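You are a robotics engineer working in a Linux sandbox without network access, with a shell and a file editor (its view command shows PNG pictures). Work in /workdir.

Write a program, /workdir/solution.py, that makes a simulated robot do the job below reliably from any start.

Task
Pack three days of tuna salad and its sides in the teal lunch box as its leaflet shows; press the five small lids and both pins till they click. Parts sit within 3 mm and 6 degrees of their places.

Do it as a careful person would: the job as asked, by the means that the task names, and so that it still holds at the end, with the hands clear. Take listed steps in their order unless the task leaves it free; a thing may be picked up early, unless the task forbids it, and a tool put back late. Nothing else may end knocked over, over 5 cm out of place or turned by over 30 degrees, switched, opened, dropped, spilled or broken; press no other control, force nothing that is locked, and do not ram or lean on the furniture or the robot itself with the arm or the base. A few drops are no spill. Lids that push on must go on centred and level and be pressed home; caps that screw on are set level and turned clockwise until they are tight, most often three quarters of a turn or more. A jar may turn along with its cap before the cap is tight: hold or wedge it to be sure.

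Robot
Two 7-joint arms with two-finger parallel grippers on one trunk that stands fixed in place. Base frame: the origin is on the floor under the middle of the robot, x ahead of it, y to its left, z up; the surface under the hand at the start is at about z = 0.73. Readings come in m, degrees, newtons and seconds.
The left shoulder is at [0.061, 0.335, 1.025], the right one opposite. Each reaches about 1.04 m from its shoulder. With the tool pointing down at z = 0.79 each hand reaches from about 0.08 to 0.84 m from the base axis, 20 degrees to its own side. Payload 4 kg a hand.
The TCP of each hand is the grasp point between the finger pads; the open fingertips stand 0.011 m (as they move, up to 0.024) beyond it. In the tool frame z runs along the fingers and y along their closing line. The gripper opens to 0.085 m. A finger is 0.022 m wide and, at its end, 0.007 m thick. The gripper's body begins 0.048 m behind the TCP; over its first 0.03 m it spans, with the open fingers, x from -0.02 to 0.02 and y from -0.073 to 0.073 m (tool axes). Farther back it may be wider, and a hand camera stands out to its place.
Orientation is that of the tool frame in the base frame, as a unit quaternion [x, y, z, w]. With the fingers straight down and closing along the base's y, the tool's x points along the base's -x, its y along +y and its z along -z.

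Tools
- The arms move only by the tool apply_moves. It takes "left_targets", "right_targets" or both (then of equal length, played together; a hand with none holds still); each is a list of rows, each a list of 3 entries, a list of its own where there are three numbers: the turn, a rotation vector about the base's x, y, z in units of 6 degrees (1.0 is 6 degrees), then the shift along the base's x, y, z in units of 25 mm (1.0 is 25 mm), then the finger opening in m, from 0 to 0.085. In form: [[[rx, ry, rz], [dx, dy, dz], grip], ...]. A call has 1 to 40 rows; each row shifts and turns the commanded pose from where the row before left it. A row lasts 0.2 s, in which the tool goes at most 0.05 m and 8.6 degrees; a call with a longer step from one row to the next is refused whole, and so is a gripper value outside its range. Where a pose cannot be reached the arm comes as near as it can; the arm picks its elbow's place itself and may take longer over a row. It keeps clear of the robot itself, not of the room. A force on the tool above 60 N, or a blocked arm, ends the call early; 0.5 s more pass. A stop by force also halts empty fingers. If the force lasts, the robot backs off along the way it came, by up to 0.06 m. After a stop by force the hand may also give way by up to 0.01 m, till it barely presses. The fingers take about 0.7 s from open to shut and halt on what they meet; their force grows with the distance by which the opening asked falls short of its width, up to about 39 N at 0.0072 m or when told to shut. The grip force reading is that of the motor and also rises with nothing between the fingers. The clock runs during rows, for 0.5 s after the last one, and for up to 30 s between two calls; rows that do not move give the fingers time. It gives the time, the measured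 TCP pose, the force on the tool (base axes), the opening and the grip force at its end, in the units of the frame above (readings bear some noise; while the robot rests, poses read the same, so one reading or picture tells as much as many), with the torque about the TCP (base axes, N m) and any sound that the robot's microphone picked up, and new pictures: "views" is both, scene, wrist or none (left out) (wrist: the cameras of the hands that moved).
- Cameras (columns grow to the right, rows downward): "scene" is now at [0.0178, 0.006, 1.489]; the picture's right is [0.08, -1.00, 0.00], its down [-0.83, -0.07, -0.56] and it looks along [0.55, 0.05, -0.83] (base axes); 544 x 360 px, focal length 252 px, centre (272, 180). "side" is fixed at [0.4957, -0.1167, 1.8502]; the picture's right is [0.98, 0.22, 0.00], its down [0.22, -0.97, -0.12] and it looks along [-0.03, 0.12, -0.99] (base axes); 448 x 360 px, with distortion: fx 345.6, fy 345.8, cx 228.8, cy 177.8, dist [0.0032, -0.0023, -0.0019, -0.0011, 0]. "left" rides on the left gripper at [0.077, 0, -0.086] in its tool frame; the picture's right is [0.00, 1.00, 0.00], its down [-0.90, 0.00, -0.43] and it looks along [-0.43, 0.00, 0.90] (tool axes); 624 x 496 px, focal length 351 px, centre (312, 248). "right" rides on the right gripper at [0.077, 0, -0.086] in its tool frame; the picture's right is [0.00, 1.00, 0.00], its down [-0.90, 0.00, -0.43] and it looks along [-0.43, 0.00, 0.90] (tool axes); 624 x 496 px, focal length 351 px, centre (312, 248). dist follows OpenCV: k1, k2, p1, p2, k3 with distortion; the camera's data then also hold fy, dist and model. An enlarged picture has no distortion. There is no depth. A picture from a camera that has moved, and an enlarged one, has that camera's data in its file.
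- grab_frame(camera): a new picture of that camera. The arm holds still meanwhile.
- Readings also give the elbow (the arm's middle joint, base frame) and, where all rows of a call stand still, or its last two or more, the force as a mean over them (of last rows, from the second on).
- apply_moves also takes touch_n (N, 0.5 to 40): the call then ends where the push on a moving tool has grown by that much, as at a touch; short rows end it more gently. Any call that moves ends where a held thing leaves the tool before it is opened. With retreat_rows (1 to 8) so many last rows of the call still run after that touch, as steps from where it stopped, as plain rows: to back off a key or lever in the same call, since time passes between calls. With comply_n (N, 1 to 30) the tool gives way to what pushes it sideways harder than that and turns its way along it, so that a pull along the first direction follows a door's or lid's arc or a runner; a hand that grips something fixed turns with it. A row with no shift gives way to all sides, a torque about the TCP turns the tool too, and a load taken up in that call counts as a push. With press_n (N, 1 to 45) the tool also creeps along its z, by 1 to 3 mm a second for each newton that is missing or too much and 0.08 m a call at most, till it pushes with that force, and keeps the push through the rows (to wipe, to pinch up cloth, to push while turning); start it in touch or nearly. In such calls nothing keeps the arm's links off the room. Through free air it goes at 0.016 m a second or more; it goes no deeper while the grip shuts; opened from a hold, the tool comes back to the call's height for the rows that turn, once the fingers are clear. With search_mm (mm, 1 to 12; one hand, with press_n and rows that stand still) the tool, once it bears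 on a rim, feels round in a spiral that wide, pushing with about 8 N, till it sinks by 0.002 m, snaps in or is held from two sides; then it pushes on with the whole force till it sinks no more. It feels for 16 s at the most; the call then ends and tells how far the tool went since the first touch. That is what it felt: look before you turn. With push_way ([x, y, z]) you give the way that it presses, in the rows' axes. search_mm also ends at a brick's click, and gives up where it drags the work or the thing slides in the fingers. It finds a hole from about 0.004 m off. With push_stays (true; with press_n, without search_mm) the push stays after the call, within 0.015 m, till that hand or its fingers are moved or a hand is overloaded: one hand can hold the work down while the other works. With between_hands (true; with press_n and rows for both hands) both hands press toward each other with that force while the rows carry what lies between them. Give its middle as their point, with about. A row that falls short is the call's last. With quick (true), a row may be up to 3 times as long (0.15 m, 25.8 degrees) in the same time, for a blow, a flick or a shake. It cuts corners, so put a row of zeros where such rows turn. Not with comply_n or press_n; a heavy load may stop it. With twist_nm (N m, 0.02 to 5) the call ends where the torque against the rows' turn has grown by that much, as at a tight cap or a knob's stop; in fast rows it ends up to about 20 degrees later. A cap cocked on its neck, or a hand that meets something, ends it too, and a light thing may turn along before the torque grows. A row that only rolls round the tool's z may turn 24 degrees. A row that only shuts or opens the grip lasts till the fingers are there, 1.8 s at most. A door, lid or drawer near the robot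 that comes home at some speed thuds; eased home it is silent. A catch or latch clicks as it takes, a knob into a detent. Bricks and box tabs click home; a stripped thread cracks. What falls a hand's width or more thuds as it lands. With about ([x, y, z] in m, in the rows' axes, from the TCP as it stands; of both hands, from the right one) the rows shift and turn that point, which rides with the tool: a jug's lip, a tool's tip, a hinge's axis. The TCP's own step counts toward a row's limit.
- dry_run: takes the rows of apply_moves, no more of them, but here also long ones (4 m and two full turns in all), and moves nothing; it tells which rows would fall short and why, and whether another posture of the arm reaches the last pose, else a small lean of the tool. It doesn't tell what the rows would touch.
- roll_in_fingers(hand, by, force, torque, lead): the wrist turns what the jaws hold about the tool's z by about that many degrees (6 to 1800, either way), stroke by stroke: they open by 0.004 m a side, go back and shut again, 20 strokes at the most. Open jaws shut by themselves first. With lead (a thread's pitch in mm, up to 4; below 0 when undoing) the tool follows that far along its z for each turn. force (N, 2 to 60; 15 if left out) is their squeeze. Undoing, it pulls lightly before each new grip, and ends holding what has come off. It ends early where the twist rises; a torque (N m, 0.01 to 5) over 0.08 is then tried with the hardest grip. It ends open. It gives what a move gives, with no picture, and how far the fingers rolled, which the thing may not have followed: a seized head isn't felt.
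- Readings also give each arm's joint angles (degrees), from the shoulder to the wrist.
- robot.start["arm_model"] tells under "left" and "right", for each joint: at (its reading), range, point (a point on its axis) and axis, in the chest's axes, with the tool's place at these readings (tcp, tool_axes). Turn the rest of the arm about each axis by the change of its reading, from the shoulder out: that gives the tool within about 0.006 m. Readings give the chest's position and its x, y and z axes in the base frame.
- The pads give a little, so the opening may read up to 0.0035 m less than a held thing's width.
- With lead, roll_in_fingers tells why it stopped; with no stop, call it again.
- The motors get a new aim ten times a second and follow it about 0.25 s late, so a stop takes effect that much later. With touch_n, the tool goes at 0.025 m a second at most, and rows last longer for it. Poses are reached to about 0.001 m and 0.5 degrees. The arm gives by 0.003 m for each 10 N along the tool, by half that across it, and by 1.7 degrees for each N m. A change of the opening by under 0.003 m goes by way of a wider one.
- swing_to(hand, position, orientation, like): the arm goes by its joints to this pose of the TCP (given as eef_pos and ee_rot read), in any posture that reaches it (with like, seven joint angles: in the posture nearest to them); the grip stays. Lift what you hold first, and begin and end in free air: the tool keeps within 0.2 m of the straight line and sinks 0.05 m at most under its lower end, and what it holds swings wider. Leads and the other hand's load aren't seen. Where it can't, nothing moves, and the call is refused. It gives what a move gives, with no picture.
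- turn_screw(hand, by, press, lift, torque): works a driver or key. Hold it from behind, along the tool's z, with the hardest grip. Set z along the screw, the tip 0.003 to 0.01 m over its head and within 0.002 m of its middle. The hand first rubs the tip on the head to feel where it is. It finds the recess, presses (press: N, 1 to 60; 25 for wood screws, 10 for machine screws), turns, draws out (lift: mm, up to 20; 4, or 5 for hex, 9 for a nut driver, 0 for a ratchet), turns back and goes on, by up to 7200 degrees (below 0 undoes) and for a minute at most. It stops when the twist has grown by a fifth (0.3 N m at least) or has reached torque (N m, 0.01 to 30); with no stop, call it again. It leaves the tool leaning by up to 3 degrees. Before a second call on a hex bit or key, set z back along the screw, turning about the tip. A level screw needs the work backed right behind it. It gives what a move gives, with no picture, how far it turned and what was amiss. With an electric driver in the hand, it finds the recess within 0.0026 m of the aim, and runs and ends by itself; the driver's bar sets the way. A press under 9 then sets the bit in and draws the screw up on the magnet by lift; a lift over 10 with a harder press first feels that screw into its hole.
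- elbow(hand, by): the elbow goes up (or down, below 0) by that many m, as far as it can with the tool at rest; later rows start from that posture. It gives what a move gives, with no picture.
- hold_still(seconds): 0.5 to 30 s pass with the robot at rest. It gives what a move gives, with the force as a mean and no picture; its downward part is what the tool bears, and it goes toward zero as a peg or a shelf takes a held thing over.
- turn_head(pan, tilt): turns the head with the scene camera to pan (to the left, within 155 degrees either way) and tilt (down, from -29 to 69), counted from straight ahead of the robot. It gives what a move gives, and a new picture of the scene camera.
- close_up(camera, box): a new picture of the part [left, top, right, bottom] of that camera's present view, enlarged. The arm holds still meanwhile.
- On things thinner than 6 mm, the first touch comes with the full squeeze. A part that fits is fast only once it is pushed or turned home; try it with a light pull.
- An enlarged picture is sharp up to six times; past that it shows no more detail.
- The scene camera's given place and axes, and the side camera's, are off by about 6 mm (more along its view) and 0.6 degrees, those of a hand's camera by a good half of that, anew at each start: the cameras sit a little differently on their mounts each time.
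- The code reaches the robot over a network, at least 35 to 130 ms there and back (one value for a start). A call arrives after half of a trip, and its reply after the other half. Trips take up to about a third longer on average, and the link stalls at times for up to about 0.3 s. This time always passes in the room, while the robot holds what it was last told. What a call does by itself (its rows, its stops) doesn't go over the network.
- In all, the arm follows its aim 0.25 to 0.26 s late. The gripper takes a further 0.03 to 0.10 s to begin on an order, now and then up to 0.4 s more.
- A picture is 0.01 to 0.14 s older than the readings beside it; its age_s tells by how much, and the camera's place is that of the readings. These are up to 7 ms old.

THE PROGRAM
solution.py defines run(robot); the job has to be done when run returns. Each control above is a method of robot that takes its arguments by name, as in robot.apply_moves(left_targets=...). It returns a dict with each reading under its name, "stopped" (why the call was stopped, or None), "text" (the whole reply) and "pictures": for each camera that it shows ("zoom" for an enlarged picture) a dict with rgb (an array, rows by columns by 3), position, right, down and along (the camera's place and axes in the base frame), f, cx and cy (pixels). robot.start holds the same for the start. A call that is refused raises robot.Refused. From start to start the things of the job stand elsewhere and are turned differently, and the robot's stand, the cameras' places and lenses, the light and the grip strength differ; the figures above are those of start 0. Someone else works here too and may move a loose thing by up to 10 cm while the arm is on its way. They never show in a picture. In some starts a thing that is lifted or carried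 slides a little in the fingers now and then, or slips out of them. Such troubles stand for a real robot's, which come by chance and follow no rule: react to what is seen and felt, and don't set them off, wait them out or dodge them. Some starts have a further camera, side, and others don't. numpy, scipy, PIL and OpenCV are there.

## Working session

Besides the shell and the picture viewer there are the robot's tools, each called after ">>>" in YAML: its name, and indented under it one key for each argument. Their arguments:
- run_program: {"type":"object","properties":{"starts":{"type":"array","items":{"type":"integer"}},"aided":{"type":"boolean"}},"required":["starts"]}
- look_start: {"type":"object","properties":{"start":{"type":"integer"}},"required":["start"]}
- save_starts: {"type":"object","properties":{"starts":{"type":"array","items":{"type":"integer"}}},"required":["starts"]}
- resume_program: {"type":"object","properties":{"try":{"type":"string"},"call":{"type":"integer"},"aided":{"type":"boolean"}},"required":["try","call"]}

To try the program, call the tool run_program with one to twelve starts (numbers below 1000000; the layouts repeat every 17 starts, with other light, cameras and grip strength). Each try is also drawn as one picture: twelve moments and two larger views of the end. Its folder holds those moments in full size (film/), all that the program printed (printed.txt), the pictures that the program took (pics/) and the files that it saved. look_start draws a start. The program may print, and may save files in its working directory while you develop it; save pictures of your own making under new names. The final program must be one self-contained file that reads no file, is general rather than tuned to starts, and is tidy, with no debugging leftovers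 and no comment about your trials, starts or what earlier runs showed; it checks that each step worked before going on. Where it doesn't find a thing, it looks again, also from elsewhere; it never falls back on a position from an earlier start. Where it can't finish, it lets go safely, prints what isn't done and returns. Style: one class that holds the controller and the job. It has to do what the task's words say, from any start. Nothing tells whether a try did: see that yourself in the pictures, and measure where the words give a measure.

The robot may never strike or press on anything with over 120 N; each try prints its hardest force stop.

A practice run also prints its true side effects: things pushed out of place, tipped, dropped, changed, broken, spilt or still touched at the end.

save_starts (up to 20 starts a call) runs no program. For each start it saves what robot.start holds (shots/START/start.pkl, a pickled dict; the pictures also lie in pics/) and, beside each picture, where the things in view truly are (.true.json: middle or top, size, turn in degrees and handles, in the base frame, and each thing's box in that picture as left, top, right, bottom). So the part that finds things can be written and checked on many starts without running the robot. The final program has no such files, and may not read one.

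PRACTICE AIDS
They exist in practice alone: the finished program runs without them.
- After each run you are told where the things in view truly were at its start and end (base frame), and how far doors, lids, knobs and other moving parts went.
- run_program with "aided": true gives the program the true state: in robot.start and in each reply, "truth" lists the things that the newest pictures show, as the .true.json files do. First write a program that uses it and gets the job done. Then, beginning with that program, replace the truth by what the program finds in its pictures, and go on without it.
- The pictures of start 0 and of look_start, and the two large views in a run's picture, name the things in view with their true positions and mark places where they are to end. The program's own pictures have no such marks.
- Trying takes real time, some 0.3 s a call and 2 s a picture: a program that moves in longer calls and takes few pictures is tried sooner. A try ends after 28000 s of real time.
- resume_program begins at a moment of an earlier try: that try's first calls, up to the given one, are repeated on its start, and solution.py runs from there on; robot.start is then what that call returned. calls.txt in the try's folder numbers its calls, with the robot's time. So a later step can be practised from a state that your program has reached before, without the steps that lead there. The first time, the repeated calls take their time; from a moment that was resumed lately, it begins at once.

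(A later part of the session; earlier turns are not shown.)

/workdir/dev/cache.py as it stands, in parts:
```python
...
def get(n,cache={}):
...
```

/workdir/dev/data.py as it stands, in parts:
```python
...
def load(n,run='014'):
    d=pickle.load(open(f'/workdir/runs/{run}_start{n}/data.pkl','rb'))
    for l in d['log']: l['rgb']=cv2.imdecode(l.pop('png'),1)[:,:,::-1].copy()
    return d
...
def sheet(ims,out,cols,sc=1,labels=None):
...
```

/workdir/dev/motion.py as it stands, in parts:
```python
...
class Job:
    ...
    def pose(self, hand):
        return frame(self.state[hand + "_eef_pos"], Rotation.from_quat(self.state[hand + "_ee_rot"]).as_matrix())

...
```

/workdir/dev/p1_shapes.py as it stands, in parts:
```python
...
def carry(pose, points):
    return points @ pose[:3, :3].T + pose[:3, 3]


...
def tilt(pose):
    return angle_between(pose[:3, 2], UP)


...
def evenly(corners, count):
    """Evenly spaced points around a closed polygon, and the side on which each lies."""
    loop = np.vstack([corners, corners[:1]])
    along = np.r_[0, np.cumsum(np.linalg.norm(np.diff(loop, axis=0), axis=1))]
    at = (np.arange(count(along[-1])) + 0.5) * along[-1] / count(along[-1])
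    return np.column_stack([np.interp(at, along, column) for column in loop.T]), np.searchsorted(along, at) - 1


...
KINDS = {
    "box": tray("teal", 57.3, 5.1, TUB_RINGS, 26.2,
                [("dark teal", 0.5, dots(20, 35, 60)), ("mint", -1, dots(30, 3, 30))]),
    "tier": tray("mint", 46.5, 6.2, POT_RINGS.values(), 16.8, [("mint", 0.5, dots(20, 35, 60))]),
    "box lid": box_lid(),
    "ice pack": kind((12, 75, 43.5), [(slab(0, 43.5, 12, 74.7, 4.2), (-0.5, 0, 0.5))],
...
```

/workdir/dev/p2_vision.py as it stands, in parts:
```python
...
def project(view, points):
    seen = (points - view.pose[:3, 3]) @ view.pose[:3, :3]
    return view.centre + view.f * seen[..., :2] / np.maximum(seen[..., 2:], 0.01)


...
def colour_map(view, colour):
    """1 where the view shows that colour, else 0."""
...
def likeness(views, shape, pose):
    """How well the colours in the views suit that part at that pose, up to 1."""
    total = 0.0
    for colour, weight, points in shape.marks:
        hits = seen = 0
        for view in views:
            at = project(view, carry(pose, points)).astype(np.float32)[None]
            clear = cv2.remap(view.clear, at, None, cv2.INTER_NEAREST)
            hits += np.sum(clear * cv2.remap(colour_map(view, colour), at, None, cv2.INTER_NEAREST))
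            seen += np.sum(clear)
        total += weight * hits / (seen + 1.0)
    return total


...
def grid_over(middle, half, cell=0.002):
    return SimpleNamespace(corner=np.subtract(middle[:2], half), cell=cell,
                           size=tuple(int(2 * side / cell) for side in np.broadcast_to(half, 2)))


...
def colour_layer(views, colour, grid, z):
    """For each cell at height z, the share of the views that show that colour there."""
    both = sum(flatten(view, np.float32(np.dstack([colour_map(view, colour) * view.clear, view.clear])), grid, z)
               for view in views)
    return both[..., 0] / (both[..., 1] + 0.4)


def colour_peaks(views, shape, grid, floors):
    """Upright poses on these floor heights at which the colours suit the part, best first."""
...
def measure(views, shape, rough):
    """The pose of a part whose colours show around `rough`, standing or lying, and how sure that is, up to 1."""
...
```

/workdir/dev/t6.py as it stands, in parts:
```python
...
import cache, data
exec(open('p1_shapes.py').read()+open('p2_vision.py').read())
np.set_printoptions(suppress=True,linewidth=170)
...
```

```bash
cd /workdir/dev; python3 - <<'E'
s=open('p2_vision.py').read()
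s=s.replace("hits += np.sum(clear * cv2.remap(colour_map(view, colour), at, None, cv2.INTER_NEAREST))\n            seen += np.sum(clear)","hits += np.count_nonzero(clear * cv2.remap(colour_map(view, colour), at, None, cv2.INTER_NEAREST))\n            seen += np.count_nonzero(clear)")
open('p2_vision.py','w').write(s)
E
time python3 t6.py 4 10; cat cache.py; cat build_views.py; cat motion.py; cat collect.py
```

```text
== start 4
box         | c0.90/0.90 e0.73 t0 d0.2 t0 | X c0.52/0.29 e0.41 t1 (0.851,0.071,0.727)
tier        | c0.95/0.97 e0.88 t0 d0.6 t0 | X c0.32/0.31 e0.28 t1 (0.758,0.460,0.727)
box lid     | c0.98/0.97 e0.60 t2 d8.3 t0 | X c0.52/0.49 e0.27 t1 (0.612,0.433,0.741)
ice pack    | c0.95/0.93 e0.77 t1 d1.0 t0 | X c0.56/0.52 e0.24 t0 (0.807,0.662,0.731)
crackers    | c0.99/0.98 e0.82 t0 d0.3 t0 | X c0.65/0.59 e0.22 t0 (0.685,-0.249,0.729)
divider     | c0.95/1.00 e0.86 t0 d1.0 t0 | c0.89/1.00 e0.85 t0 d1.4 t0 | X c0.34/0.33 e0.26 t1 (0.887,0.062,0.728)
pin         | c0.78/0.64 e0.65 t0 (0.452,-0.070,0.745) | c0.96/0.64 e0.51 t4 (0.769,0.644,0.742) | X c0.96/-0.09 e0.35 t82 (0.769,-0.465,0.744)
orange lid  | c0.99/0.96 e0.90 t1 (0.610,-0.266,0.742) | c0.97/0.93 e0.87 t0 d0.3 t0 | c0.90/0.92 e0.86 t0 d0.4 t0 | X c0.31/0.30 e0.20 t6 (0.397,0.009,0.743)
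red lid     | c1.00/1.00 e0.87 t0 (0.489,-0.245,0.742) | c0.60/0.92 e0.72 t27 (0.419,-0.196,0.739) | X c0.33/0.35 e0.26 t11 (0.408,-0.161,0.739)
tub         | c0.93/0.91 e0.70 t1 d1.4 t0 | c0.96/0.94 e0.61 t0 d0.5 t0 | c0.88/0.89 e0.70 t0 d1.1 t0 | X c0.42/-0.01 e0.29 t83 (0.434,-0.126,0.763)
onion       | c0.78/0.74 e0.77 t1 d0.6 t0
celery      | c1.00/0.99 e0.79 t0 d1.1 t0 | X c0.22/0.07 e0.32 t84 (0.640,0.361,0.752)
mustard     | c0.85/0.43 e0.67 t82 d0.2 t83 | X c0.46/0.74 e0.25 t83 (0.681,-0.442,0.744)
mayonnaise  | c0.82/0.69 e0.79 t0 d0.4 t0
time 53
== start 10
box         | c0.94/0.93 e0.68 t0 d0.7 t0 | X c0.31/0.32 e0.24 t0 (0.583,0.245,0.742)
tier        | c0.94/0.95 e0.73 t0 d0.7 t0 | X c0.34/0.42 e0.25 t2 (0.448,0.489,0.732)
box lid     | c0.98/0.98 e0.62 t1 d9.2 t0 | X c0.56/0.56 e0.27 t1 (0.471,0.519,0.738)
ice pack    | c0.97/0.96 e0.80 t0 d0.8 t0 | X c0.51/0.38 e0.21 t1 (0.690,0.729,0.746)
crackers    | c1.00/1.00 e0.72 t0 d0.8 t0 | X c0.71/0.65 e0.23 t1 (0.470,-0.141,0.730)
divider     | c0.74/0.98 e0.80 t0 d2.1 t0 | c0.72/0.71 e0.45 t1 (0.677,0.391,0.728) | X c0.69/0.97 e0.77 t3 d1.9 t0
pin         | c0.88/0.79 e0.54 t0 (0.303,0.080,0.745) | c0.88/0.78 e0.62 t0 (0.302,0.030,0.746) | X c0.78/-0.05 e0.62 t13 (0.810,-0.510,0.731)
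orange lid  | c0.98/0.98 e0.80 t0 d0.6 t0 | c0.95/0.94 e0.83 t0 d0.5 t0 | c0.87/0.86 e0.86 t1 (0.465,-0.136,0.742) | X c0.37/0.37 e0.16 t3 (0.702,-0.066,0.740)
red lid     | c1.00/1.00 e0.89 t1 (0.459,-0.247,0.729) | c0.66/0.71 e0.84 t19 (0.266,-0.168,0.737) | X c0.39/0.37 e0.18 t10 (0.495,-0.246,0.733)
tub         | c0.89/0.88 e0.65 t16 d0.4 t15 | c0.83/0.85 e0.68 t0 d1.5 t0 | c0.79/0.72 e0.67 t0 d1.1 t0 | X c0.54/0.29 e0.31 t2 (0.358,0.077,0.746)
onion       | c0.88/0.85 e0.77 t0 d1.1 t0 | X c0.27/0.24 e0.37 t15 (0.874,0.145,0.739)
celery      | c0.97/0.95 e0.72 t0 d1.1 t0 | X c0.32/0.26 e0.30 t88 (0.862,0.102,0.757)
mustard     | c0.98/0.97 e0.80 t0 d0.9 t0 | X c0.35/-0.02 e0.22 t86 (0.556,-0.298,0.746)
mayonnaise  | c0.93/0.91 e0.77 t0 d0.9 t0 | X c0.47/-0.05 e0.42 t86 (0.886,0.479,0.747)
time 59
from build_views import *
def get(n,cache={}):
    V,truth=views_of(n); x=pickle.load(open('/workdir/dev/cal2.pkl','rb'))[n]
    for k,hand in enumerate(HANDS):
        W=[v for v in V if v.hand==hand]
        for v in W: v.pose=v.given@nudge(x[6*k:6*k+6])
        v=W[0]; uv=project(v,carry(v.tool,block([10.8],[-47,47],[-20,-15,-10,-5,0]))).round().astype(int)
        white=np.mean([w.rgb[uv[:,1],uv[:,0]] for w in W[:6]],(0,1))
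        for v in W:
            v.image=(v.rgb*(128/white)).astype(np.float32); v.clear=np.ones(v.rgb.shape[:2],np.uint8)
            for part in hand_parts(v.width): 
                cv2.fillConvexPoly(v.clear,cv2.convexHull(project(v,carry(v.tool,part)).round().astype(np.int32)),0)
    return V,truth
def hand_parts(width):
    w=width*500; t=tip(width)*1000; o=[]
    for s in(-1,1):
        o.append(block([-12,12],[s*(w-1),s*(w+8)],[t+1,t-38]))
        o.append(block([-9,9],[s*w,s*(w+15)],[t-6,t-45]))
        o.append(np.vstack([block([-15,15],[s*(w+3),s*(w+20)],[t-36]),block([-20,20],[s*(w-2),s*(w+36)],[t-50]),block([-20,20],[s*20,s*73],[-65])]))
    o.append(block([-20,20],[-40,40],[-48,-80]))
    return o
if __name__=='__main__':
    import collections
    S=collections.defaultdict(list)
    for n in STARTS:
        V,truth=get(n)
        if n==4: sheet([(v.rgb*(0.5+0.5*v.clear[...,None])) for v in V[6:8]],'/tmp/a.png',2)
        H=[cv2.cvtColor(cv2.GaussianBlur(v.image,(0,0),0.8)/255,cv2.COLOR_RGB2HSV) for v in V[:12]]
        for v,h in zip(V,H):
            g=v.image.mean(2); hp=np.abs(cv2.GaussianBlur(g,(0,0),0.7)-cv2.GaussianBlur(g,(0,0),2.0))/(cv2.GaussianBlur(g,(0,0),2.0)+10)
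            h=np.dstack([h,cv2.GaussianBlur(hp,(0,0),2)*10])
            def samp(name,P):
                uv=project(v,P).round().astype(int); ok=(uv[:,0]>=0)&(uv[:,0]<624)&(uv[:,1]>=0)&(uv[:,1]<496); uv=uv[ok]; uv=uv[v.clear[uv[:,1],uv[:,0]]>0]
                S[name].append(h[uv[:,1],uv[:,0]])
            for t in truth[:16]:
                T=frame(t['centre'],turn('z',t['yaw'])); nm=t['name']; top=t['size'][2]*500
                if t['tilt']>60: samp('lying '+nm,carry(frame(t['centre']),np.vstack([outline(0,r) for r in(2,5)]))); continue
                if t['tilt']>5: continue
                if 'tub lid' in nm: samp(nm,carry(T,outline(top,26.3))); samp('window',carry(T,outline(top,12)))
                elif 'tuna' in nm: samp(nm,carry(T,np.vstack([outline(top-6,r) for r in(8,16)])))
                elif 'pot' in nm: samp(nm,carry(T,np.vstack([outline(top-6,r) for r in(4,9)])))
                elif 'ice' in nm: samp(nm,carry(T,outline(top,60,5,1)))
                elif 'divider' in nm: samp(nm,carry(T,outline(top,0.2,60,0.1)))
                elif 'cracker' in nm: samp(nm,carry(T,np.vstack([outline(top,10,10,9,(s*33,0)) for s in(-1,1)]))); samp('band',carry(T,outline(top,10)))
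                elif 'teal' in nm:
                    samp(nm,carry(T,outline(top,70,40,40)))
                elif 'green' in nm: samp(nm,carry(T,outline(top,70,40,40)))
                elif 'box lid' in nm: samp(nm,carry(T,outline(-5,70,45,40))); samp('handle',carry(T,outline(top,30,3,3)))
                if 'cracker' in nm: samp('wood',carry(frame([t['centre'][0]+0.09,t['centre'][1]-0.0,0.742]),outline(0,10)))
    for k,s in S.items():
        s=np.vstack(s); s[:,0]=np.where(s[:,0]>345,s[:,0]-360,s[:,0]); q=np.percentile(s,[5,25,50,75,95],axis=0)
        print('%-24s'%k,'H',q[:,0].round().astype(int),'S',q[:,1].round(2),'V',q[:,2].round(2),'T',q[:,3].round(2))
from fit import *
np.set_printoptions(suppress=True,linewidth=170)
def pads(w,a=1.7,b=6.9,x=10.8,z0=-26.0,z1=11.0,r=3.7,c=0):
    o=[]
    for s in(-1,1):
        o.append((block([x],[s*(w/2+a),s*(w/2+b)],[z0,z1-r*0.6]),(0.33,0.33,0.33)))
        o.append((np.vstack([block([-x,x],[s*(w/2+c),s*(w/2+a)],[z0,z1-r]),block([r*.3-x,x-r*.3],[s*(w/2+c),s*(w/2+a)],[z1-r*.3]),block([r-x,x-r],[s*(w/2+c),s*(w/2+a)],[z1])]),(-0.33,-0.33,-0.33)))
    return o
def full_cal(V):
    M=matches(V); piv={}
    def setx(x):
        for v in V: v.pose=v.given@nudge(x.reshape(2,6)[HANDS.index(v.hand)])
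    def res(x):
        setx(x); o=[g/s for g,X,s in (cross_rays(*m) for m in M)]
        r=np.concatenate(o); r=np.sign(r)*np.sqrt(np.log1p((r/fs)**2))*fs
        return np.concatenate([r/0.5,x*np.tile([250]*3+[150]*3,2)]+[carry(MOUNT@nudge(x[6*k:6*k+6]),p)/0.0001 for k,p in piv.items()])
    x=np.zeros(12); fs=1.5; x=least_squares(res,x,x_scale=1e-3).x; fs=0.4; white={}
    for k,hand in enumerate(HANDS):
        W=[v for v in V if v.hand==hand]; v=SimpleNamespace(**vars(W[0])); v.image=np.mean([w.rgb for w in W],0).astype(np.float32); v.clear=np.ones(v.rgb.shape[:2],np.uint8)
        v.pose=MOUNT@nudge(x[6*k:6*k+6]); T,sc,_=fit([v],pads(v.width*1000),np.eye(4),[3,3,4,.2,.2,.2],steps=(0.6,0.31,0.15,0.15))
        piv[k]=(np.linalg.inv(v.pose)@T)[:3,3]
        uv=project(v,carry(T,block([10.8],[-47,47],[-20,-15,-10,-5,0]))).round().astype(int); white[hand]=(v.image[uv[:,1],uv[:,0]].mean(0),round(sc,2))
    x=least_squares(res,x,x_scale=1e-3).x
    return x,white
if __name__=='__main__':
    cal=pickle.load(open('/workdir/dev/cal.pkl','rb')); out={}
    for n in STARTS:
        V,truth=views_of(n); x,white=full_cal(V[:12]); x2=cal[n][1]; out[n]=x
        for P in (np.array([0,0.035,0.13]),np.array([0,0,0.25])):
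            print(n,np.round([(nudge(x[k:k+6])[:3]@np.r_[P,1]-nudge(x2[k:k+6])[:3]@np.r_[P,1])*1000 for k in(0,6)],1).tolist(),end=' ')
        print()
        for hand in HANDS:
            px=np.vstack([cv2.blur(v.rgb,(3,3))[:298:4,::4].reshape(-1,3) for v in V[:12] if v.hand==hand]).astype(float); px=px[(px.max(1)<245)&(px.min(1)>60)]
            ch=np.log(px[:,[0,2]]/px[:,1:2]); w=white[hand][0]; c=np.log(w[[0,2]]/w[1]); c0=c
            for it in range(8): c=ch[np.linalg.norm(ch-c,axis=1)<0.08].mean(0)
            print('    ',hand,white[hand][0].round(),white[hand][1],c0.round(3),c.round(3),np.median(px[np.linalg.norm(ch-c,axis=1)<0.08],0))
    pickle.dump(out,open('/workdir/dev/cal2.pkl','wb'))
import pickle
import cv2
import numpy as np
from scipy.spatial.transform import Rotation

HANDS = ("left", "right")
SHOULDER = {"left": np.array([0.061, 0.335, 1.025]), "right": np.array([0.061, -0.335, 1.025])}
FLAT = np.diag([1.0, -1.0, -1.0])
CAMERA_AT = np.array([0.077, 0.0, -0.086])
CAMERA_AXES = np.array([[0.0, -0.903, -0.43], [1.0, 0.0, 0.0], [0.0, -0.43, 0.903]])
UP = np.array([0.0, 0.0, 1.0])


def turn(axis, degrees):
    return Rotation.from_euler(axis, degrees, degrees=True).as_matrix()


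def frame(place=(0, 0, 0), axes=np.eye(3)):
    pose = np.eye(4)
    pose[:3, :3], pose[:3, 3] = axes, place
    return pose


def tool_axes(heading, pitch=0.0):
    return turn("z", heading) @ turn("y", -pitch) @ FLAT


def tilt_to(axis):
    hinge = np.cross(UP, axis)
    return Rotation.from_rotvec(hinge / max(np.linalg.norm(hinge), 1e-9) * np.arccos(np.clip(axis[2], -1, 1))).as_matrix()


def split(axes):
    level = tilt_to(-axes[:, 2]).T @ axes
    heading = np.degrees(np.arctan2(level[1, 0], level[0, 0]))
    return heading, Rotation.from_matrix(turn("z", -heading) @ axes @ FLAT).as_rotvec()


def tip(width):
    return np.sqrt(0.05715 ** 2 - (0.0376 - (0.085 - width) / 2) ** 2) - 0.0325


def azimuth(hand, place):
    return np.degrees(np.arctan2(place[1] - SHOULDER[hand][1], place[0] - SHOULDER[hand][0]))


def stretch(hand, tool):
    return np.linalg.norm(tool[:3, 3] - 0.31 * tool[:3, 2] - SHOULDER[hand])


class Job:
    def __init__(self, robot):
        self.robot = robot
        self.state = dict(robot.start)
        self.opening = dict.fromkeys(HANDS, 0.085)
        arms = robot.start["arm_model"]
        self.heading = {h: 180 * np.sign(arms[h]["at"][6] * arms[h]["axis"][6][2]) for h in HANDS}

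    def pose(self, hand):
        return frame(self.state[hand + "_eef_pos"], Rotation.from_quat(self.state[hand + "_ee_rot"]).as_matrix())

    def play(self, hand, rows, **guard):
        for first in range(0, len(rows), 40):
            reply = self.robot.apply_moves(**{hand + "_targets": rows[first:first + 40]}, **guard)
            self.state.update(reply)
            heading = split(self.pose(hand)[:3, :3])[0]
            self.heading[hand] += (heading - self.heading[hand] + 180) % 360 - 180
            if reply["stopped"]:
                break
        return reply

    def move(self, hand, *goals, step=0.045, still=0, **guard):
        here, heading = self.pose(hand), self.heading[hand]
        rows, rest = [], [[0, 0, 0], [0, 0, 0], self.opening[hand]]
        for goal in goals:
            lean, (goal_heading, goal_lean) = split(here[:3, :3])[1], split(goal[:3, :3])
            swing = np.hypot(goal_heading - heading, np.degrees(np.linalg.norm(goal_lean - lean)))
            shift = goal[:3, 3] - here[:3, 3]
            count = int(max(np.linalg.norm(shift) / step, swing / 8)) + 1
            axes = here[:3, :3]
            for share in np.arange(1, count + 1) / count:
                after = turn("z", heading + share * (goal_heading - heading)) @ Rotation.from_rotvec(lean + share * (goal_lean - lean)).as_matrix() @ FLAT
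                twist = Rotation.from_matrix(after @ axes.T).as_rotvec(degrees=True)
                rows.append([(twist / 6).tolist(), (shift / count / 0.025).tolist(), self.opening[hand]])
                axes = after
            rows.append(rest)
            here, heading = goal, goal_heading
        self.heading[hand] = heading
        return self.play(hand, rows[:-1] + [rest] * still, **guard)

    def viewpoint(self, target, heading, pitch, height):
        axes = tool_axes(heading, pitch)
        sight = axes @ CAMERA_AXES @ [0, -0.22, 1]
        return frame(target + sight * height / sight[2] - axes @ CAMERA_AT, axes)

SURVEY = {"left": [(0.55, 0.40, 80, 5), (0.42, 0.48, 20, 10), (0.68, 0.46, 0, 30), (0.68, 0.2, -20, 30), (0.42, 0.18, -20, 15), (0.55, 0.2, -90, 45)],
          "right": [(0.55, -0.20, -80, 5), (0.42, -0.32, 0, 10), (0.68, -0.30, 0, 30), (0.68, -0.06, 20, 30), (0.42, -0.05, 30, 15), (0.55, -0.18, 90, 45)]}
class C(Job):
    def shot(s, hand, tag, goal, target=None, zoom=1):
        tool = s.pose(hand)
        err = np.linalg.norm(tool[:3, 3] - goal[:3, 3]) * 1000; aerr = Rotation.from_matrix(tool[:3, :3] @ goal[:3, :3].T).magnitude() * 57.3
        if err > 5 or aerr > 1.5: print('SHORT', hand, tag, round(err, 1), round(aerr, 1), s.state[hand + '_joint angles'], round(stretch(hand, goal), 3))
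        if zoom == 1:
            r = s.robot.grab_frame(camera=hand); p = r['pictures'][hand]
        else:
            cam = tool @ frame(CAMERA_AT, CAMERA_AXES); q = np.linalg.inv(cam) @ np.r_[target, 1]
            half = np.array([312, 248]) / zoom
            c = np.clip(np.array([312, 248]) + 351.1 * q[:2] / q[2], half, np.array([624, 496]) - half)
            r = s.robot.close_up(camera=hand, box=[int(v) for v in np.r_[c - half, c + half]]); p = r['pictures']['zoom']
        p = dict(p); p['png'] = cv2.imencode('.png', p.pop('rgb')[:, :, ::-1])[1]
        s.log.append(dict(p, hand=hand, tag=tag, tool=tool, err=(err, aerr), width=s.state[hand + '_width'], joints=s.state[hand + '_joint angles'], time=s.state['time'], truth=r.get('truth')))
        for t in r.get('truth') or []:
            for k, o in enumerate(s.truth):
                if o['name'] == t['name'] and np.linalg.norm(np.subtract(o['centre'], t['centre'])) < 0.02: break
            else:
                s.truth.append(t)
                if tag[0] != 'survey': print('NEW', tag, t['name'], t['centre'])
    def park(s, hand):
        k = 1 if hand == 'left' else -1
        p = s.pose(hand); p[2, 3] = max(p[2, 3], 0.95)
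        s.move(hand, p, frame([0.35, k * 0.55, 1.0], tool_axes(k * 30)))
    def run(s):
        s.log = []; s.truth = []
        rng = np.random.default_rng(int(s.state['left_eef_pos'][0] * 1e4))
        for hand in HANDS:
            for x, y, h, p in SURVEY[hand]:
                g = s.viewpoint(np.array([x, y, 0.742]), h, p, 0.36)
                s.move(hand, g, still=2); s.shot(hand, ('survey',), g)
            if hand == 'left': s.park(hand)
        print('survey', s.state['time'])
        small = ('tuna salad tub', 'salad tub lid', 'pot')
        todo = [t for t in s.truth if any(k in t['name'] for k in small + ('lunch box', 'green upper', 'ice pack', 'tier divider', 'cracker', 'pin')) and 'holder' not in t['name'] and 'leaflet' not in t['name']]
        print(len(todo))
        todo.sort(key=lambda t: t['centre'][1])
        for hand in HANDS[::-1]:
            mine = [t for t in todo if (t['centre'][1] < 0.0) == (hand == 'right')]
            while mine:
                here = s.pose(hand)[:3, 3]
                t = min(mine, key=lambda t: np.linalg.norm(here - t['centre'])); mine.remove(t)
                c = np.array(t['centre']); az = azimuth(hand, c); big = max(t['size'][:2]) > 0.2; mid = max(t['size'][:2]) > 0.09
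                g = s.viewpoint(c, az, 20 if np.linalg.norm((c - SHOULDER[hand])[:2]) > 0.45 else 10, 1.01 - c[2] + 0.03 * big)
                up = s.pose(hand); up[2, 3] = max(up[2, 3], 0.88)
                s.move(hand, up, g, still=2); s.shot(hand, ('A', t['name'], t['centre']), g, c, 1 if big else 1.4 if mid else 2)
                top = t['foot_top_z'][1]
                h = az + rng.uniform(-70, 70) if max(t['size'][:2]) < 0.09 else rng.choice([0, 90, -90])
                for pitch in (0, 10, 20, 30):
                    if pitch == 20: h = az
                    g = frame([c[0], c[1], max(top + 0.04, 0.81) + 0.05 * big], tool_axes(h, pitch))
                    if stretch(hand, g) < 0.72: break
                if 'pin' in t['name']: g[2, 3] = 0.86
                if any('pin' in o['name'] and np.linalg.norm(np.subtract(o['centre'], c)[:2]) < 0.08 for o in todo): g[2, 3] = max(g[2, 3], 0.845)
                if any('teal' in o['name'] and np.linalg.norm(np.subtract(o['centre'], c)[:2]) < 0.19 for o in todo): g[2, 3] = max(g[2, 3], 0.825)
                if c[0] > 0.7 and c[1] > -0.12: g[2, 3] = max(g[2, 3], 0.86)
                up = g.copy(); up[2, 3] = max(0.88, g[2, 3])
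                r = s.move(hand, up, g, still=2)
                if r['stopped']: print(r['stopped'])
                s.shot(hand, ('B', t['name'], t['centre']), g, c, 1 if big or mid else 1.6)
            s.park(hand)
        print('end', s.state['time'])
        pickle.dump(dict(log=s.log, truth=s.truth), open('data.pkl', 'wb'))
def run(robot): C(robot).run()
real	1m55.053s
user	2m37.762s
sys	0m1.797s
```

```bash
cd /workdir/dev; cat t5.py; cat fit.py | tail -30; cat data.py; cat cal.py | head -40
```

```text
from cache import *
import collections,os
BLUE=(0,0,1)
def cup(h,rim,collar,base,fill,ftop,fbase):
    return [(np.vstack([outline(h,rim),outline(h-collar,rim),outline(0,base)]),BLUE),(outline(fill,ftop),None)]
def lid(h,r,rnd,win,zw):
    return [(np.vstack([outline(h,r-rnd),outline(h-rnd*0.3,r-rnd*0.3),outline(h-rnd,r),outline(0,r)]),None),(outline(zw,win),None)]
def ears(z,y,R,r): return [(outline(z,k,at=(0,s*y)),None) for s in(-1,1) for k in(R,r)]
def box(h,hx,hy,wall,ey,R,r,zr,rx,ry,rr): return [(outline(h,hx,hy,0.3),None),(outline(h,hx-wall,hy-wall,0.3),None)]+ears(h,ey,R,r)+[(outline(zr,rr,at=(rx,k*ry)),None) for k in(-1,0,1)]
def tier(h,hx,hy,wall,ey,R,r,zr,rx,ry,rr): return [(outline(h,hx,hy,0.3),None),(outline(h,hx-wall,hy-wall,0.3),None)]+ears(h,ey,R,r)+[(outline(zr,rr,at=(a*rx,b*ry)),None) for a in(-1,1) for b in(-1,1)]
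def slab(z0,z1,hx,hy,r):
    return np.vstack([outline(z,hx-d,hy-d,max(r-d,0.05)) for z,d in((z0,r),(z0+.3*r,.3*r),(z0+r,0),(z1-r,0),(z1-.3*r,.3*r),(z1,r))])
def cover(h,hx,hy,ze,ey,R,r,zh,ax,ay,ar,z0): return [(slab(0,h,hx,hy,0.3),None),(slab(z0,zh,ax,ay,ar),None)]+ears(ze,ey,R,r)
def ice(h,hx,hy,r): return [(slab(0,h,hx,hy,r),(-0.5,0,0.5))]
def divider(h,hx,hy): return [(slab(0,h,hx,hy,0.1),None),(outline(h,hx,hy,0.1),(0,0,1))]
def crackers(h,hx,hy,bx,by): return [(slab(0,h,hx,hy,0.3),None),(outline(h,bx,by,0.1),BLUE)]
MODELS={'tuna salad tub':(cup,[41,27,5,22.5,32,23.5,21]),'mayonnaise pot':(cup,[34,17.8,5,14.5,27,15.3,13]),'mustard pot':(cup,[34,17.8,5,14.5,27,15.3,13]),'diced celery pot':(cup,[34,17.8,5,14.5,27,15.3,13]),'diced onion pot':(cup,[34,17.8,5,14.5,27,15.3,13]),
 'salad tub lid':(lid,[10,29.5,1.5,23,9.5]),'teal lunch box':(box,[58,70.2,100.3,2.4,109,10.6,5.1,10,-24,63.5,26]),'green upper tier':(tier,[47,70.2,100.3,2.4,109,10.6,6,10,31,66.3,17]),
 'lunch box lid':(cover,[10,74,104.3,14,109,10.6,5.5,33,7,39,1.5,14]),'ice pack':(ice,[44,12,75,3]),'tier divider':(divider,[39,1.5,66.5]),'cracker stack':(crackers,[37,16,50,16,16])}
def cases():
    if os.path.exists('/tmp/cases.pkl'): return pickle.load(open('/tmp/cases.pkl','rb'))
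    C=collections.defaultdict(list)
    for n in STARTS:
        V,truth=get(n)
        for a,b in zip(V[12::2],V[13::2]):
            t=[t for t in b.truth if t['name']==a.tag[1] and np.linalg.norm(np.subtract(t['centre'],a.tag[2]))<0.002]
            if not t: continue
            t=t[0]
            for v in(a,b): v.image=v.image.astype(np.float16); v.truth=None; v.rgb=None
            C[t['name']].append((n,t,[a,b]))
    pickle.dump(C,open('/tmp/cases.pkl','wb')); return C
def start_pose(t):
    yaw=t['yaw'] if 'divider' in t['name'] or 'cracker' in t['name'] else t['yaw']+90
    return frame([*t['centre'][:2],t['foot_top_z'][0]],turn('z',yaw))
if __name__=='__main__':
    C=cases()
    for name in sys.argv[1:]:
        name=[k for k in MODELS if name in k][0]; f,p=MODELS[name]; p=np.array(p,float)
        L=[c for c in C[name] if c[1]['tilt']<2][:10]
        for n,t,W in L:
            for v in W: v.image=v.image.astype(np.float32)
        P=[fit(W,f(*p),start_pose(t),[3,3,1,1,1,1])[0] for n,t,W in L]
        def cost(p,show=False):
            R=[fit(W,f(*p),frame([*T[:2,3],start_pose(t)[2,3]],turn('z',split(T[:3,:3]@FLAT)[0])),[1,1,.1,.1,.1,.3],steps=(0.25,)) for T,(n,t,W) in zip(P,L)]
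            if show:
                E=np.array([r[0][:3,3]-start_pose(t)[:3,3] for r,(n,t,W) in zip(R,L)])*1000
                print(name,np.round(p,2).tolist(),np.mean([r[1] for r in R]).round(3),E.mean(0).round(2),E.std(0).round(2))
            return -np.mean([r[1] for r in R])
        c=cost(p,True)
        for st in (0.8,0.4,0.2):
            for i in range(len(p)):
                for sg in (1,-1):
                    moved=False
                    for rep in range(4):
                        q=p.copy(); q[i]+=sg*st; cq=cost(q)
                        if cq<c-3e-4: p,c,moved=q,cq,True
                        else: break
                    if moved: break
        cost(p,True)
        for n,t,W in L:
            for v in W: v.image=None
            table = cv2.GaussianBlur(strength,(0,1),1.2); table=np.pad(table,((0,0),(1,1)))
            reach = np.minimum(1, 4/np.sqrt(np.mean(lever**2,0)+1e-9))
            for shrink in (1,0.4):
                tries = x + rng.normal(size=(1000,6))*reach*shrink; tries[0]=x
                hit = table[rows, np.clip(np.rint(tries.astype(np.float32)@lever.T.astype(np.float32)).astype(np.int32)+15,0,30)].mean(1)
                x = tries[np.argmax(hit - 0.002*np.sum((tries+total)**2,1))]
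        for width in (2.5,2.0,1.5,1.5):
            miss = place - (lever@x)[:,None]
            weight = strength*np.exp(-0.5*(miss/width)**2)
            best = weight.argmax(1); miss, weight = miss[rows,best], weight[rows,best]
            info = lever.T@(lever*weight[:,None])/4
            x = x + np.linalg.solve(info+np.eye(6), lever.T@(weight*miss)/4 - total - x)
        total += x; d = basis@x
        pose = frame(pose[:3,3]+d[:3], Rotation.from_rotvec(d[3:]).as_matrix()@pose[:3,:3])
    if debug is not None:
        debug.update(view=np.concatenate([np.full(len(p[0]),i) for i,p in per]),part=np.concatenate([p[2] for i,p in per]),P=np.vstack([p[3] for i,p in per]),weight=weight,
                     mm=miss/np.linalg.norm(np.vstack([p[1] for i,p in per])[:,:3],axis=1)*1000)
    return pose, float(weight.mean()), info
G0=4.0
def prep(v, mask=True):
    v.image=v.rgb.astype(np.float32); v.clear=np.ones(v.rgb.shape[:2],np.uint8)
def draw(v,parts,pose,im=None,sc=1,col=(255,255,0),box=None):
    if im is None: im=cv2.resize(v.rgb,None,fx=sc,fy=sc,interpolation=cv2.INTER_CUBIC)
    for points,_ in parts:
        t=trace(v,carry(pose,points))
        if t is None: continue
        for u in (project(v,t[0])[::2]+0.5)*sc-0.5:
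            x,y=int(round(u[0])),int(round(u[1]))
            if 0<=x<im.shape[1] and 0<=y<im.shape[0]: im[y,x]=col
    return im
import pickle,glob,cv2,numpy as np
def load(n,run='014'):
    d=pickle.load(open(f'/workdir/runs/{run}_start{n}/data.pkl','rb'))
    for l in d['log']: l['rgb']=cv2.imdecode(l.pop('png'),1)[:,:,::-1].copy()
    return d
STARTS=[1,2,4,5,6,8,9,10,13,15]
def sheet(ims,out,cols,sc=1,labels=None):
    ims=[cv2.resize(np.ascontiguousarray(i if i.ndim==3 else np.dstack([i]*3)),None,fx=sc,fy=sc,interpolation=cv2.INTER_AREA if sc<1 else cv2.INTER_LINEAR) for i in ims]
    H=max(i.shape[0] for i in ims);W=max(i.shape[1] for i in ims); rows=(len(ims)+cols-1)//cols
    M=np.zeros((rows*H,cols*W,3),np.uint8)
    for k,i in enumerate(ims):
        i=np.clip(i,0,255).astype(np.uint8)
        if labels: cv2.putText(i,str(labels[k]),(3,12),0,0.42,(255,255,0),1)
        M[k//cols*H:k//cols*H+i.shape[0],k%cols*W:k%cols*W+i.shape[1]]=i
    cv2.imwrite(out,M[:,:,::-1])
import sys,time; sys.path.insert(0,'/workdir/dev')
from data import *
from motion import *
from types import SimpleNamespace
from itertools import combinations
from scipy.optimize import least_squares
def nudge(x): return frame(x[:3], Rotation.from_rotvec(x[3:6]).as_matrix())
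def mkview(l):
    u,_,v=np.linalg.svd(np.column_stack([l['right'],l['down'],l['along']]))
    given=frame(l['position'],u@v)
    return SimpleNamespace(hand=l['hand'],rgb=l['rgb'],given=given,pose=given,f=l['f'],centre=np.array([l['cx'],l['cy']])-0.5,tool=l['tool'],width=l['width'],tag=l['tag'],truth=l.get('truth'))
def project(view,P):
    q=(P-view.pose[:3,3])@view.pose[:3,:3]; return view.centre+view.f*q[...,:2]/q[...,2:]
def rays(view,uv):
    q=np.concatenate([(uv-view.centre)/view.f,np.ones(uv.shape[:-1]+(1,))],-1)@view.pose[:3,:3].T
    return q/np.linalg.norm(q,axis=-1,keepdims=True)
def cross_rays(a,ua,b,ub):
    ra,rb,base=rays(a,ua),rays(b,ub),b.pose[:3,3]-a.pose[:3,3]
    n=np.cross(ra,rb); nn=np.sum(n*n,1)
    da=np.sum(np.cross(base,rb)*n,1)/nn; db=np.sum(np.cross(base,ra)*n,1)/nn
    return n@base/np.sqrt(nn), a.pose[:3,3]+ra*da[:,None], np.hypot(da/a.f,db/b.f)
def matches(views):
    sift=cv2.SIFT_create(contrastThreshold=0.012,enable_precise_upscale=True); K=[]
    for v in views:
        m=np.full(v.rgb.shape[:2],255,np.uint8)
        y0=int(v.centre[1]+ (298-248)*v.f/351.1); m[max(y0,0):]=0
        k,d=sift.detectAndCompute(cv2.cvtColor(v.rgb,cv2.COLOR_RGB2GRAY),m)
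        K.append((np.array([p.pt for p in k]),d,np.array([p.size for p in k])))
    M=[]
    for i,j in combinations(range(len(views)),2):
        a,b=views[i],views[j]
        if np.linalg.norm(a.pose[:3,3]-b.pose[:3,3])<0.04 or min(len(K[i][0]),len(K[j][0]))<3: continue
        m=[p for p,q in cv2.BFMatcher().knnMatch(K[i][1],K[j][1],k=2) if p.distance<0.75*q.distance]
        if len(m)<3: continue
        ia=[x.queryIdx for x in m]; ib=[x.trainIdx for x in m]
        ua,ub=K[i][0][ia],K[j][0][ib]
        g,X,s=cross_rays(a,ua,b,ub); ok=(abs(g)<0.010)&(X[:,2]>0.70)&(X[:,2]<1.0)&(K[i][2][ia]<14)
        if ok.sum()>2: M.append((a,ua[ok],b,ub[ok]))
    return M
def calibrate(views,M):
```

```bash
cd /workdir/dev; cat > tt.py <<'E'
import sys,time,pickle; sys.path.insert(0,'/workdir/dev')
import cache, data
exec(open('/workdir/dev/p1_shapes.py').read()+open('/workdir/dev/p2_vision.py').read())
np.set_printoptions(suppress=True,linewidth=170)
NAMES={'box':'teal lunch box','tier':'green upper tier','box lid':'lunch box lid','ice pack':'ice pack','crackers':'cracker stack','divider':'tier divider','orange lid':'salad tub lid','tub':'tuna salad tub','onion':'diced onion pot','celery':'diced celery pot','mustard':'mustard pot','mayonnaise':'mayonnaise pot'}
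def crop(v,shape,pose,size=320,draw=True):
    P=project(v,carry(pose,shape.body)); c=(P.max(0)+P.min(0))/2; r=(P.max(0)-P.min(0)).max()*0.65; sc=size/2/r
    M=np.array([[sc,0,size/2-sc*c[0]],[0,sc,size/2-sc*c[1]]])
    im=cv2.warpAffine(np.clip(v.image,0,255).astype(np.uint8),M,(size,size),flags=cv2.INTER_CUBIC)
    for pts,_ in shape.edges if draw else []:
        q=cv2.convexHull((project(v,carry(pose,pts))*sc+M[:,2]).astype(np.float32))[:,0]
        for x,y in evenly(q,lambda l:int(l/5)+3)[0].round().astype(int):
            if 0<=x<size and 0<=y<size: im[y,x]=(255,255,0)
    return im
def visible(v,shape,pose):
    P=project(v,carry(pose,shape.body)).round().astype(int)
    ok=(P>=0).all(1)&(P<[624,496]).all(1)
    return v.clear[P[ok,1],P[ok,0]].sum()/len(P)
E
cat > t7.py <<'E'
from tt import *
ims=[]
for n in (4,10):
    V,truth=cache.get(n); V=V[:12]
    for v in V: v.maps={}
    grid=grid_over((0.56,0.12),(0.33,0.64)); shape=KINDS['box lid']
    rough=next(colour_peaks(V,shape,grid,(0.73,0.742))); pose,sc=measure(V,shape,rough)
    print(rough[:3,3],pose[:3,3],[t for t in truth if t['name']=='lunch box lid'][0])
    ims+=[crop(v,shape,pose,400) for v in sorted(V,key=lambda v:-visible(v,shape,pose))[:3]]
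data.sheet(ims,'/tmp/a.png',3)
E
python3 t7.py
```

```text
[0.48       0.416      0.73000002] [0.47974405 0.41265813 0.73370625] {'name': 'lunch box lid', 'centre': [0.48, 0.415, 0.758], 'size': [0.239, 0.148, 0.033], 'yaw': -78.0, 'tilt': 0, 'foot_top_z': [0.742, 0.775]}
[0.35       0.52       0.73000002] [0.34901538 0.5190579  0.73299872] {'name': 'lunch box lid', 'centre': [0.352, 0.52, 0.758], 'size': [0.239, 0.148, 0.033], 'yaw': -90.0, 'tilt': 0, 'foot_top_z': [0.742, 0.775]}
```

View /tmp/a.png

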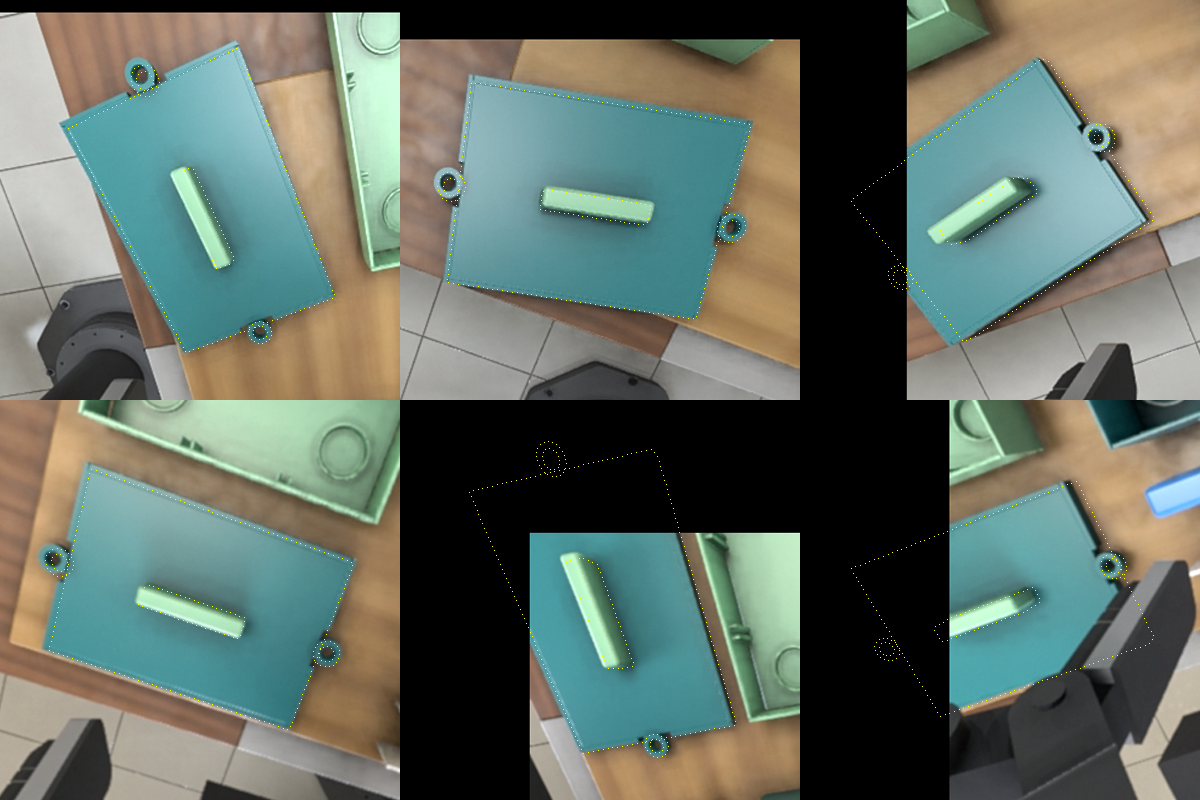

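```bash
cd /workdir/dev; sed -n 40,80p cal.py; python3 - <<'E'
import json,glob,numpy as np
for n in range(17):
    T={}
    for f in glob.glob(f'/workdir/shots/{n}/pics/*.true.json'):
        d=json.load(open(f))
        d=d if isinstance(d,list) else d.get('things') or d.get('truth') or list(d.values())[0]
        for t in d: T[(t['name'],tuple(np.round(t.get('centre',t.get('middle',[0,0,0])),2)))]=t
    g=lambda k:[(np.round(t['centre'][:2],2).tolist(),t['yaw']) for (nm,_),t in T.items() if k in nm]
    D=[t['centre'] for (nm,_),t in T.items() if nm=='tier divider']
    print(n,'box',g('teal'),'tier',g('green'),'lid',g('box lid'),'ice',g('ice p'),'div',round(np.linalg.norm(np.subtract(D[0],D[1]))*1000) if len(D)==2 else None)
E
```

```text
def calibrate(views,M):
    def setx(x):
        for v in views: v.pose=v.given@nudge(x.reshape(2,6)[HANDS.index(v.hand)])
    def res(x):
        setx(x); o=[]
        for m in M:
            g,X,s=cross_rays(*m); o.append(g/s)
        return np.concatenate(o+[x*np.tile([100]*3+[50]*3,2)])
    x=np.zeros(12)
    for fs in (1.5,0.3):
        r=least_squares(res,x,loss='cauchy',f_scale=fs,x_scale=1e-3); x=r.x
    setx(x); return x,r
if __name__=='__main__':
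    out={}
    for n in STARTS:
        d=load(n); V=[mkview(l) for l in d['log']]
        t=time.time(); M=matches(V[:12]); x,r=calibrate(V[:12],M); t=time.time()-t
        for v in V: v.pose=v.given
        M2=matches(V); x2,r2=calibrate(V,M2); out[n]=(x,x2)
        P=np.array([0,0.035,0.13])
        e=[(nudge(x[k:k+6])[:3]@np.r_[P,1]-nudge(x2[k:k+6])[:3]@np.r_[P,1])*1000 for k in(0,6)]
        print(n,len(r.fun),len(r2.fun),'res %.2f %.2f'%(np.median(abs(r.fun)),np.median(abs(r2.fun))),'t %.1f'%t,(x*1000).round(1),'diff',np.round(e,1).tolist())
    pickle.dump(out,open('/workdir/dev/cal.pkl','wb'))
MOUNT=frame(CAMERA_AT,turn('y',-25.47)@np.array([[0,-1.,0],[1,0,0],[0,0,1]]))
def views_of(n,run='014'):
    d=load(n,run); V=[mkview(l) for l in d['log']]
    for hand in HANDS:
        W=[v for v in V if v.hand==hand]; E=[]
        for v in W:
            r=v.tool@MOUNT; E.append(np.r_[r[:3,3]-v.given[:3,3],Rotation.from_matrix(r[:3,:3]@v.given[:3,:3].T).as_rotvec()])
        for k,v in enumerate(W):
            e=np.mean(E[max(0,k-7):max(k+1,6)],0)
            v.given=frame(v.given[:3,3]+e[:3],Rotation.from_rotvec(e[3:]).as_matrix()@v.given[:3,:3]); v.pose=v.given; v.tool=v.given@np.linalg.inv(MOUNT)
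    return V,d['truth']
0 box [([0.6, 0.1], -90.0)] tier [([0.62, 0.37], -90.0)] lid [([0.45, 0.37], -90.0)] ice [([0.49, 0.12], -90.0)] div 40
1 box [([0.55, 0.2], -90.0)] tier [([0.57, 0.47], -90.0)] lid [([0.4, 0.47], -90.0)] ice [([0.44, 0.22], -90.0)] div 40
2 box [([0.6, 0.1], -90.0)] tier [([0.63, 0.43], 91.0)] lid [([0.45, 0.43], -96.0)] ice [([0.49, 0.12], -90.0)] div 40
3 box [([0.6, 0.21], -90.0)] tier [([0.62, 0.48], -90.0)] lid [([0.45, 0.48], -90.0)] ice [([0.48, 0.23], -90.0)] div 40
4 box [([0.65, 0.1], -90.0)] tier [([0.67, 0.46], 92.0)] lid [([0.48, 0.42], -78.0)] ice [([0.54, 0.12], -90.0)] div 40
5 box [([0.64, 0.15], -89.0)] tier [([0.66, 0.43], -89.0)] lid [([0.48, 0.46], -90.0)] ice [([0.52, 0.18], -89.0)] div 40
6 box [([0.59, 0.16], -89.0)] tier [([0.63, 0.51], 175.0)] lid [([0.4, 0.5], 94.0)] ice [([0.48, 0.18], -89.0)] div 40
7 box [([0.6, 0.2], -90.0)] tier [([0.62, 0.47], -90.0)] lid [([0.42, 0.55], -83.0)] ice [([0.49, 0.22], -90.0)] div 40
8 box [([0.68, 0.13], -87.0)] tier [([0.66, 0.38], -90.0)] lid [([0.49, 0.38], -90.0)] ice [([0.53, 0.13], -90.0)] div 40
9 box [([0.6, 0.2], -90.0)] tier [([0.62, 0.47], -90.0)] lid [([0.45, 0.47], -90.0)] ice [([0.49, 0.22], -90.0)] div 40
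10 box [([0.5, 0.24], -90.0)] tier [([0.52, 0.52], -90.0)] lid [([0.35, 0.52], -90.0)] ice [([0.39, 0.27], -90.0)] div 40
11 box [([0.6, 0.24], -90.0)] tier [([0.62, 0.52], -90.0)] lid [([0.45, 0.52], -90.0)] ice [([0.49, 0.27], -90.0)] div 40
12 box [([0.55, 0.14], -90.0)] tier [([0.57, 0.42], -90.0)] lid [([0.4, 0.42], -90.0)] ice [([0.44, 0.17], -90.0)] div 40
13 box [([0.55, 0.29], -90.0)] tier [([0.57, 0.57], -90.0)] lid [([0.38, 0.57], -83.0)] ice [([0.44, 0.32], -90.0)] div 40
14 box [([0.54, 0.2], -91.0)] tier [([0.57, 0.48], -91.0)] lid [([0.4, 0.48], -91.0)] ice [([0.43, 0.23], -91.0)] div 40
15 box [([0.6, 0.14], -90.0)] tier [([0.63, 0.41], -90.0)] lid [([0.46, 0.41], -90.0)] ice [([0.49, 0.16], -90.0)] div 40
16 box [([0.55, 0.2], -90.0)] tier [([0.57, 0.47], -90.0)] lid [([0.38, 0.52], -77.0)] ice [([0.43, 0.21], -87.0)] div 40
```

```bash
cd /workdir/dev; cat > t7.py <<'E'
from tt import *
from itertools import islice
ims=[];W=[]
for n in (4,10,1,6,13,15):
    V,truth=cache.get(n); V=V[:12]
    for v in V: v.maps={}
    grid=grid_over((0.56,0.12),(0.33,0.64)); shape=KINDS['pin']
    R=[measure(V,shape,r) for r in islice(colour_peaks(V,shape,grid,(0.73,0.742)),6)]
    print(n,[(p[:3,3].round(3).tolist(),round(s,2),round(likeness(V,shape,p),2),round(tilt(p))) for p,s in R])
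    pose=max(R,key=lambda r:r[1]+likeness(V,shape,r[0]))[0]
    ims+=[crop(v,shape,pose,200) for v in sorted(V,key=lambda v:-visible(v,shape,pose))[:3]]
    w=colour_layer(V,'wood',grid,0.742); W.append((w*255)[::-1,::-1])
data.sheet(ims,'/tmp/a.png',6); data.sheet(W,'/tmp/b.png',2,0.9)
E
python3 t7.py
```

```text
4 [([0.452, -0.07, 0.745], 0.65, np.float64(0.64), 0), ([0.769, 0.644, 0.742], 0.51, np.float64(0.64), 5), ([0.769, -0.465, 0.744], 0.35, np.float64(-0.09), 83), ([0.452, -0.12, 0.745], 0.64, np.float64(0.55), 1), ([0.837, -0.373, 0.737], 0.35, np.float64(0.0), 84), ([0.739, -0.506, 0.746], 0.33, np.float64(0.64), 14)]
10 [([0.303, 0.08, 0.745], 0.54, np.float64(0.79), 0), ([0.302, 0.03, 0.746], 0.62, np.float64(0.78), 1), ([0.81, -0.51, 0.731], 0.62, np.float64(-0.05), 14), ([0.262, 0.453, 0.734], 0.46, np.float64(0.48), 82), ([0.234, -0.389, 0.734], 0.42, np.float64(0.0), 84), ([0.623, -0.304, 0.742], 0.34, np.float64(0.01), 82)]
1 [([0.352, 0.03, 0.744], 0.66, np.float64(0.68), 0), ([0.352, -0.019, 0.744], 0.63, np.float64(0.68), 1), ([0.675, -0.375, 0.743], 0.31, np.float64(0.77), 12), ([0.676, -0.423, 0.732], 0.49, np.float64(0.77), 11), ([0.233, -0.009, 0.75], 0.26, np.float64(-0.26), 85), ([0.262, 0.456, 0.732], 0.22, np.float64(0.5), 82)]
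6 [([0.398, -0.009, 0.744], 0.65, np.float64(0.69), 0), ([0.399, -0.059, 0.745], 0.62, np.float64(0.62), 0), ([0.715, -0.404, 0.743], 0.4, np.float64(0.77), 11), ([0.754, 0.732, 0.733], 0.41, np.float64(-0.06), 83), ([0.731, -0.449, 0.733], 0.52, np.float64(0.26), 20), ([0.226, -0.39, 0.736], 0.42, np.float64(0.0), 82)]
13 [([0.352, 0.128, 0.745], 0.67, np.float64(0.8), 0), ([0.352, 0.078, 0.745], 0.67, np.float64(0.78), 0), ([0.219, 0.466, 0.734], 0.48, np.float64(0.56), 11), ([0.231, -0.008, 0.747], 0.25, np.float64(-0.07), 82), ([0.236, -0.42, 0.731], 0.3, np.float64(0.39), 4), ([0.221, 0.394, 0.735], 0.16, np.float64(-0.11), 82)]
15 [([0.403, -0.027, 0.745], 0.63, np.float64(0.61), 0), ([0.403, -0.074, 0.745], 0.61, np.float64(0.51), 2), ([0.675, -0.369, 0.728], 0.47, np.float64(0.63), 7), ([0.712, -0.407, 0.744], 0.41, np.float64(0.7), 8), ([0.219, 0.426, 0.735], 0.32, np.float64(0.0), 84), ([0.221, -0.392, 0.736], 0.5, np.float64(0.0), 81)]
```

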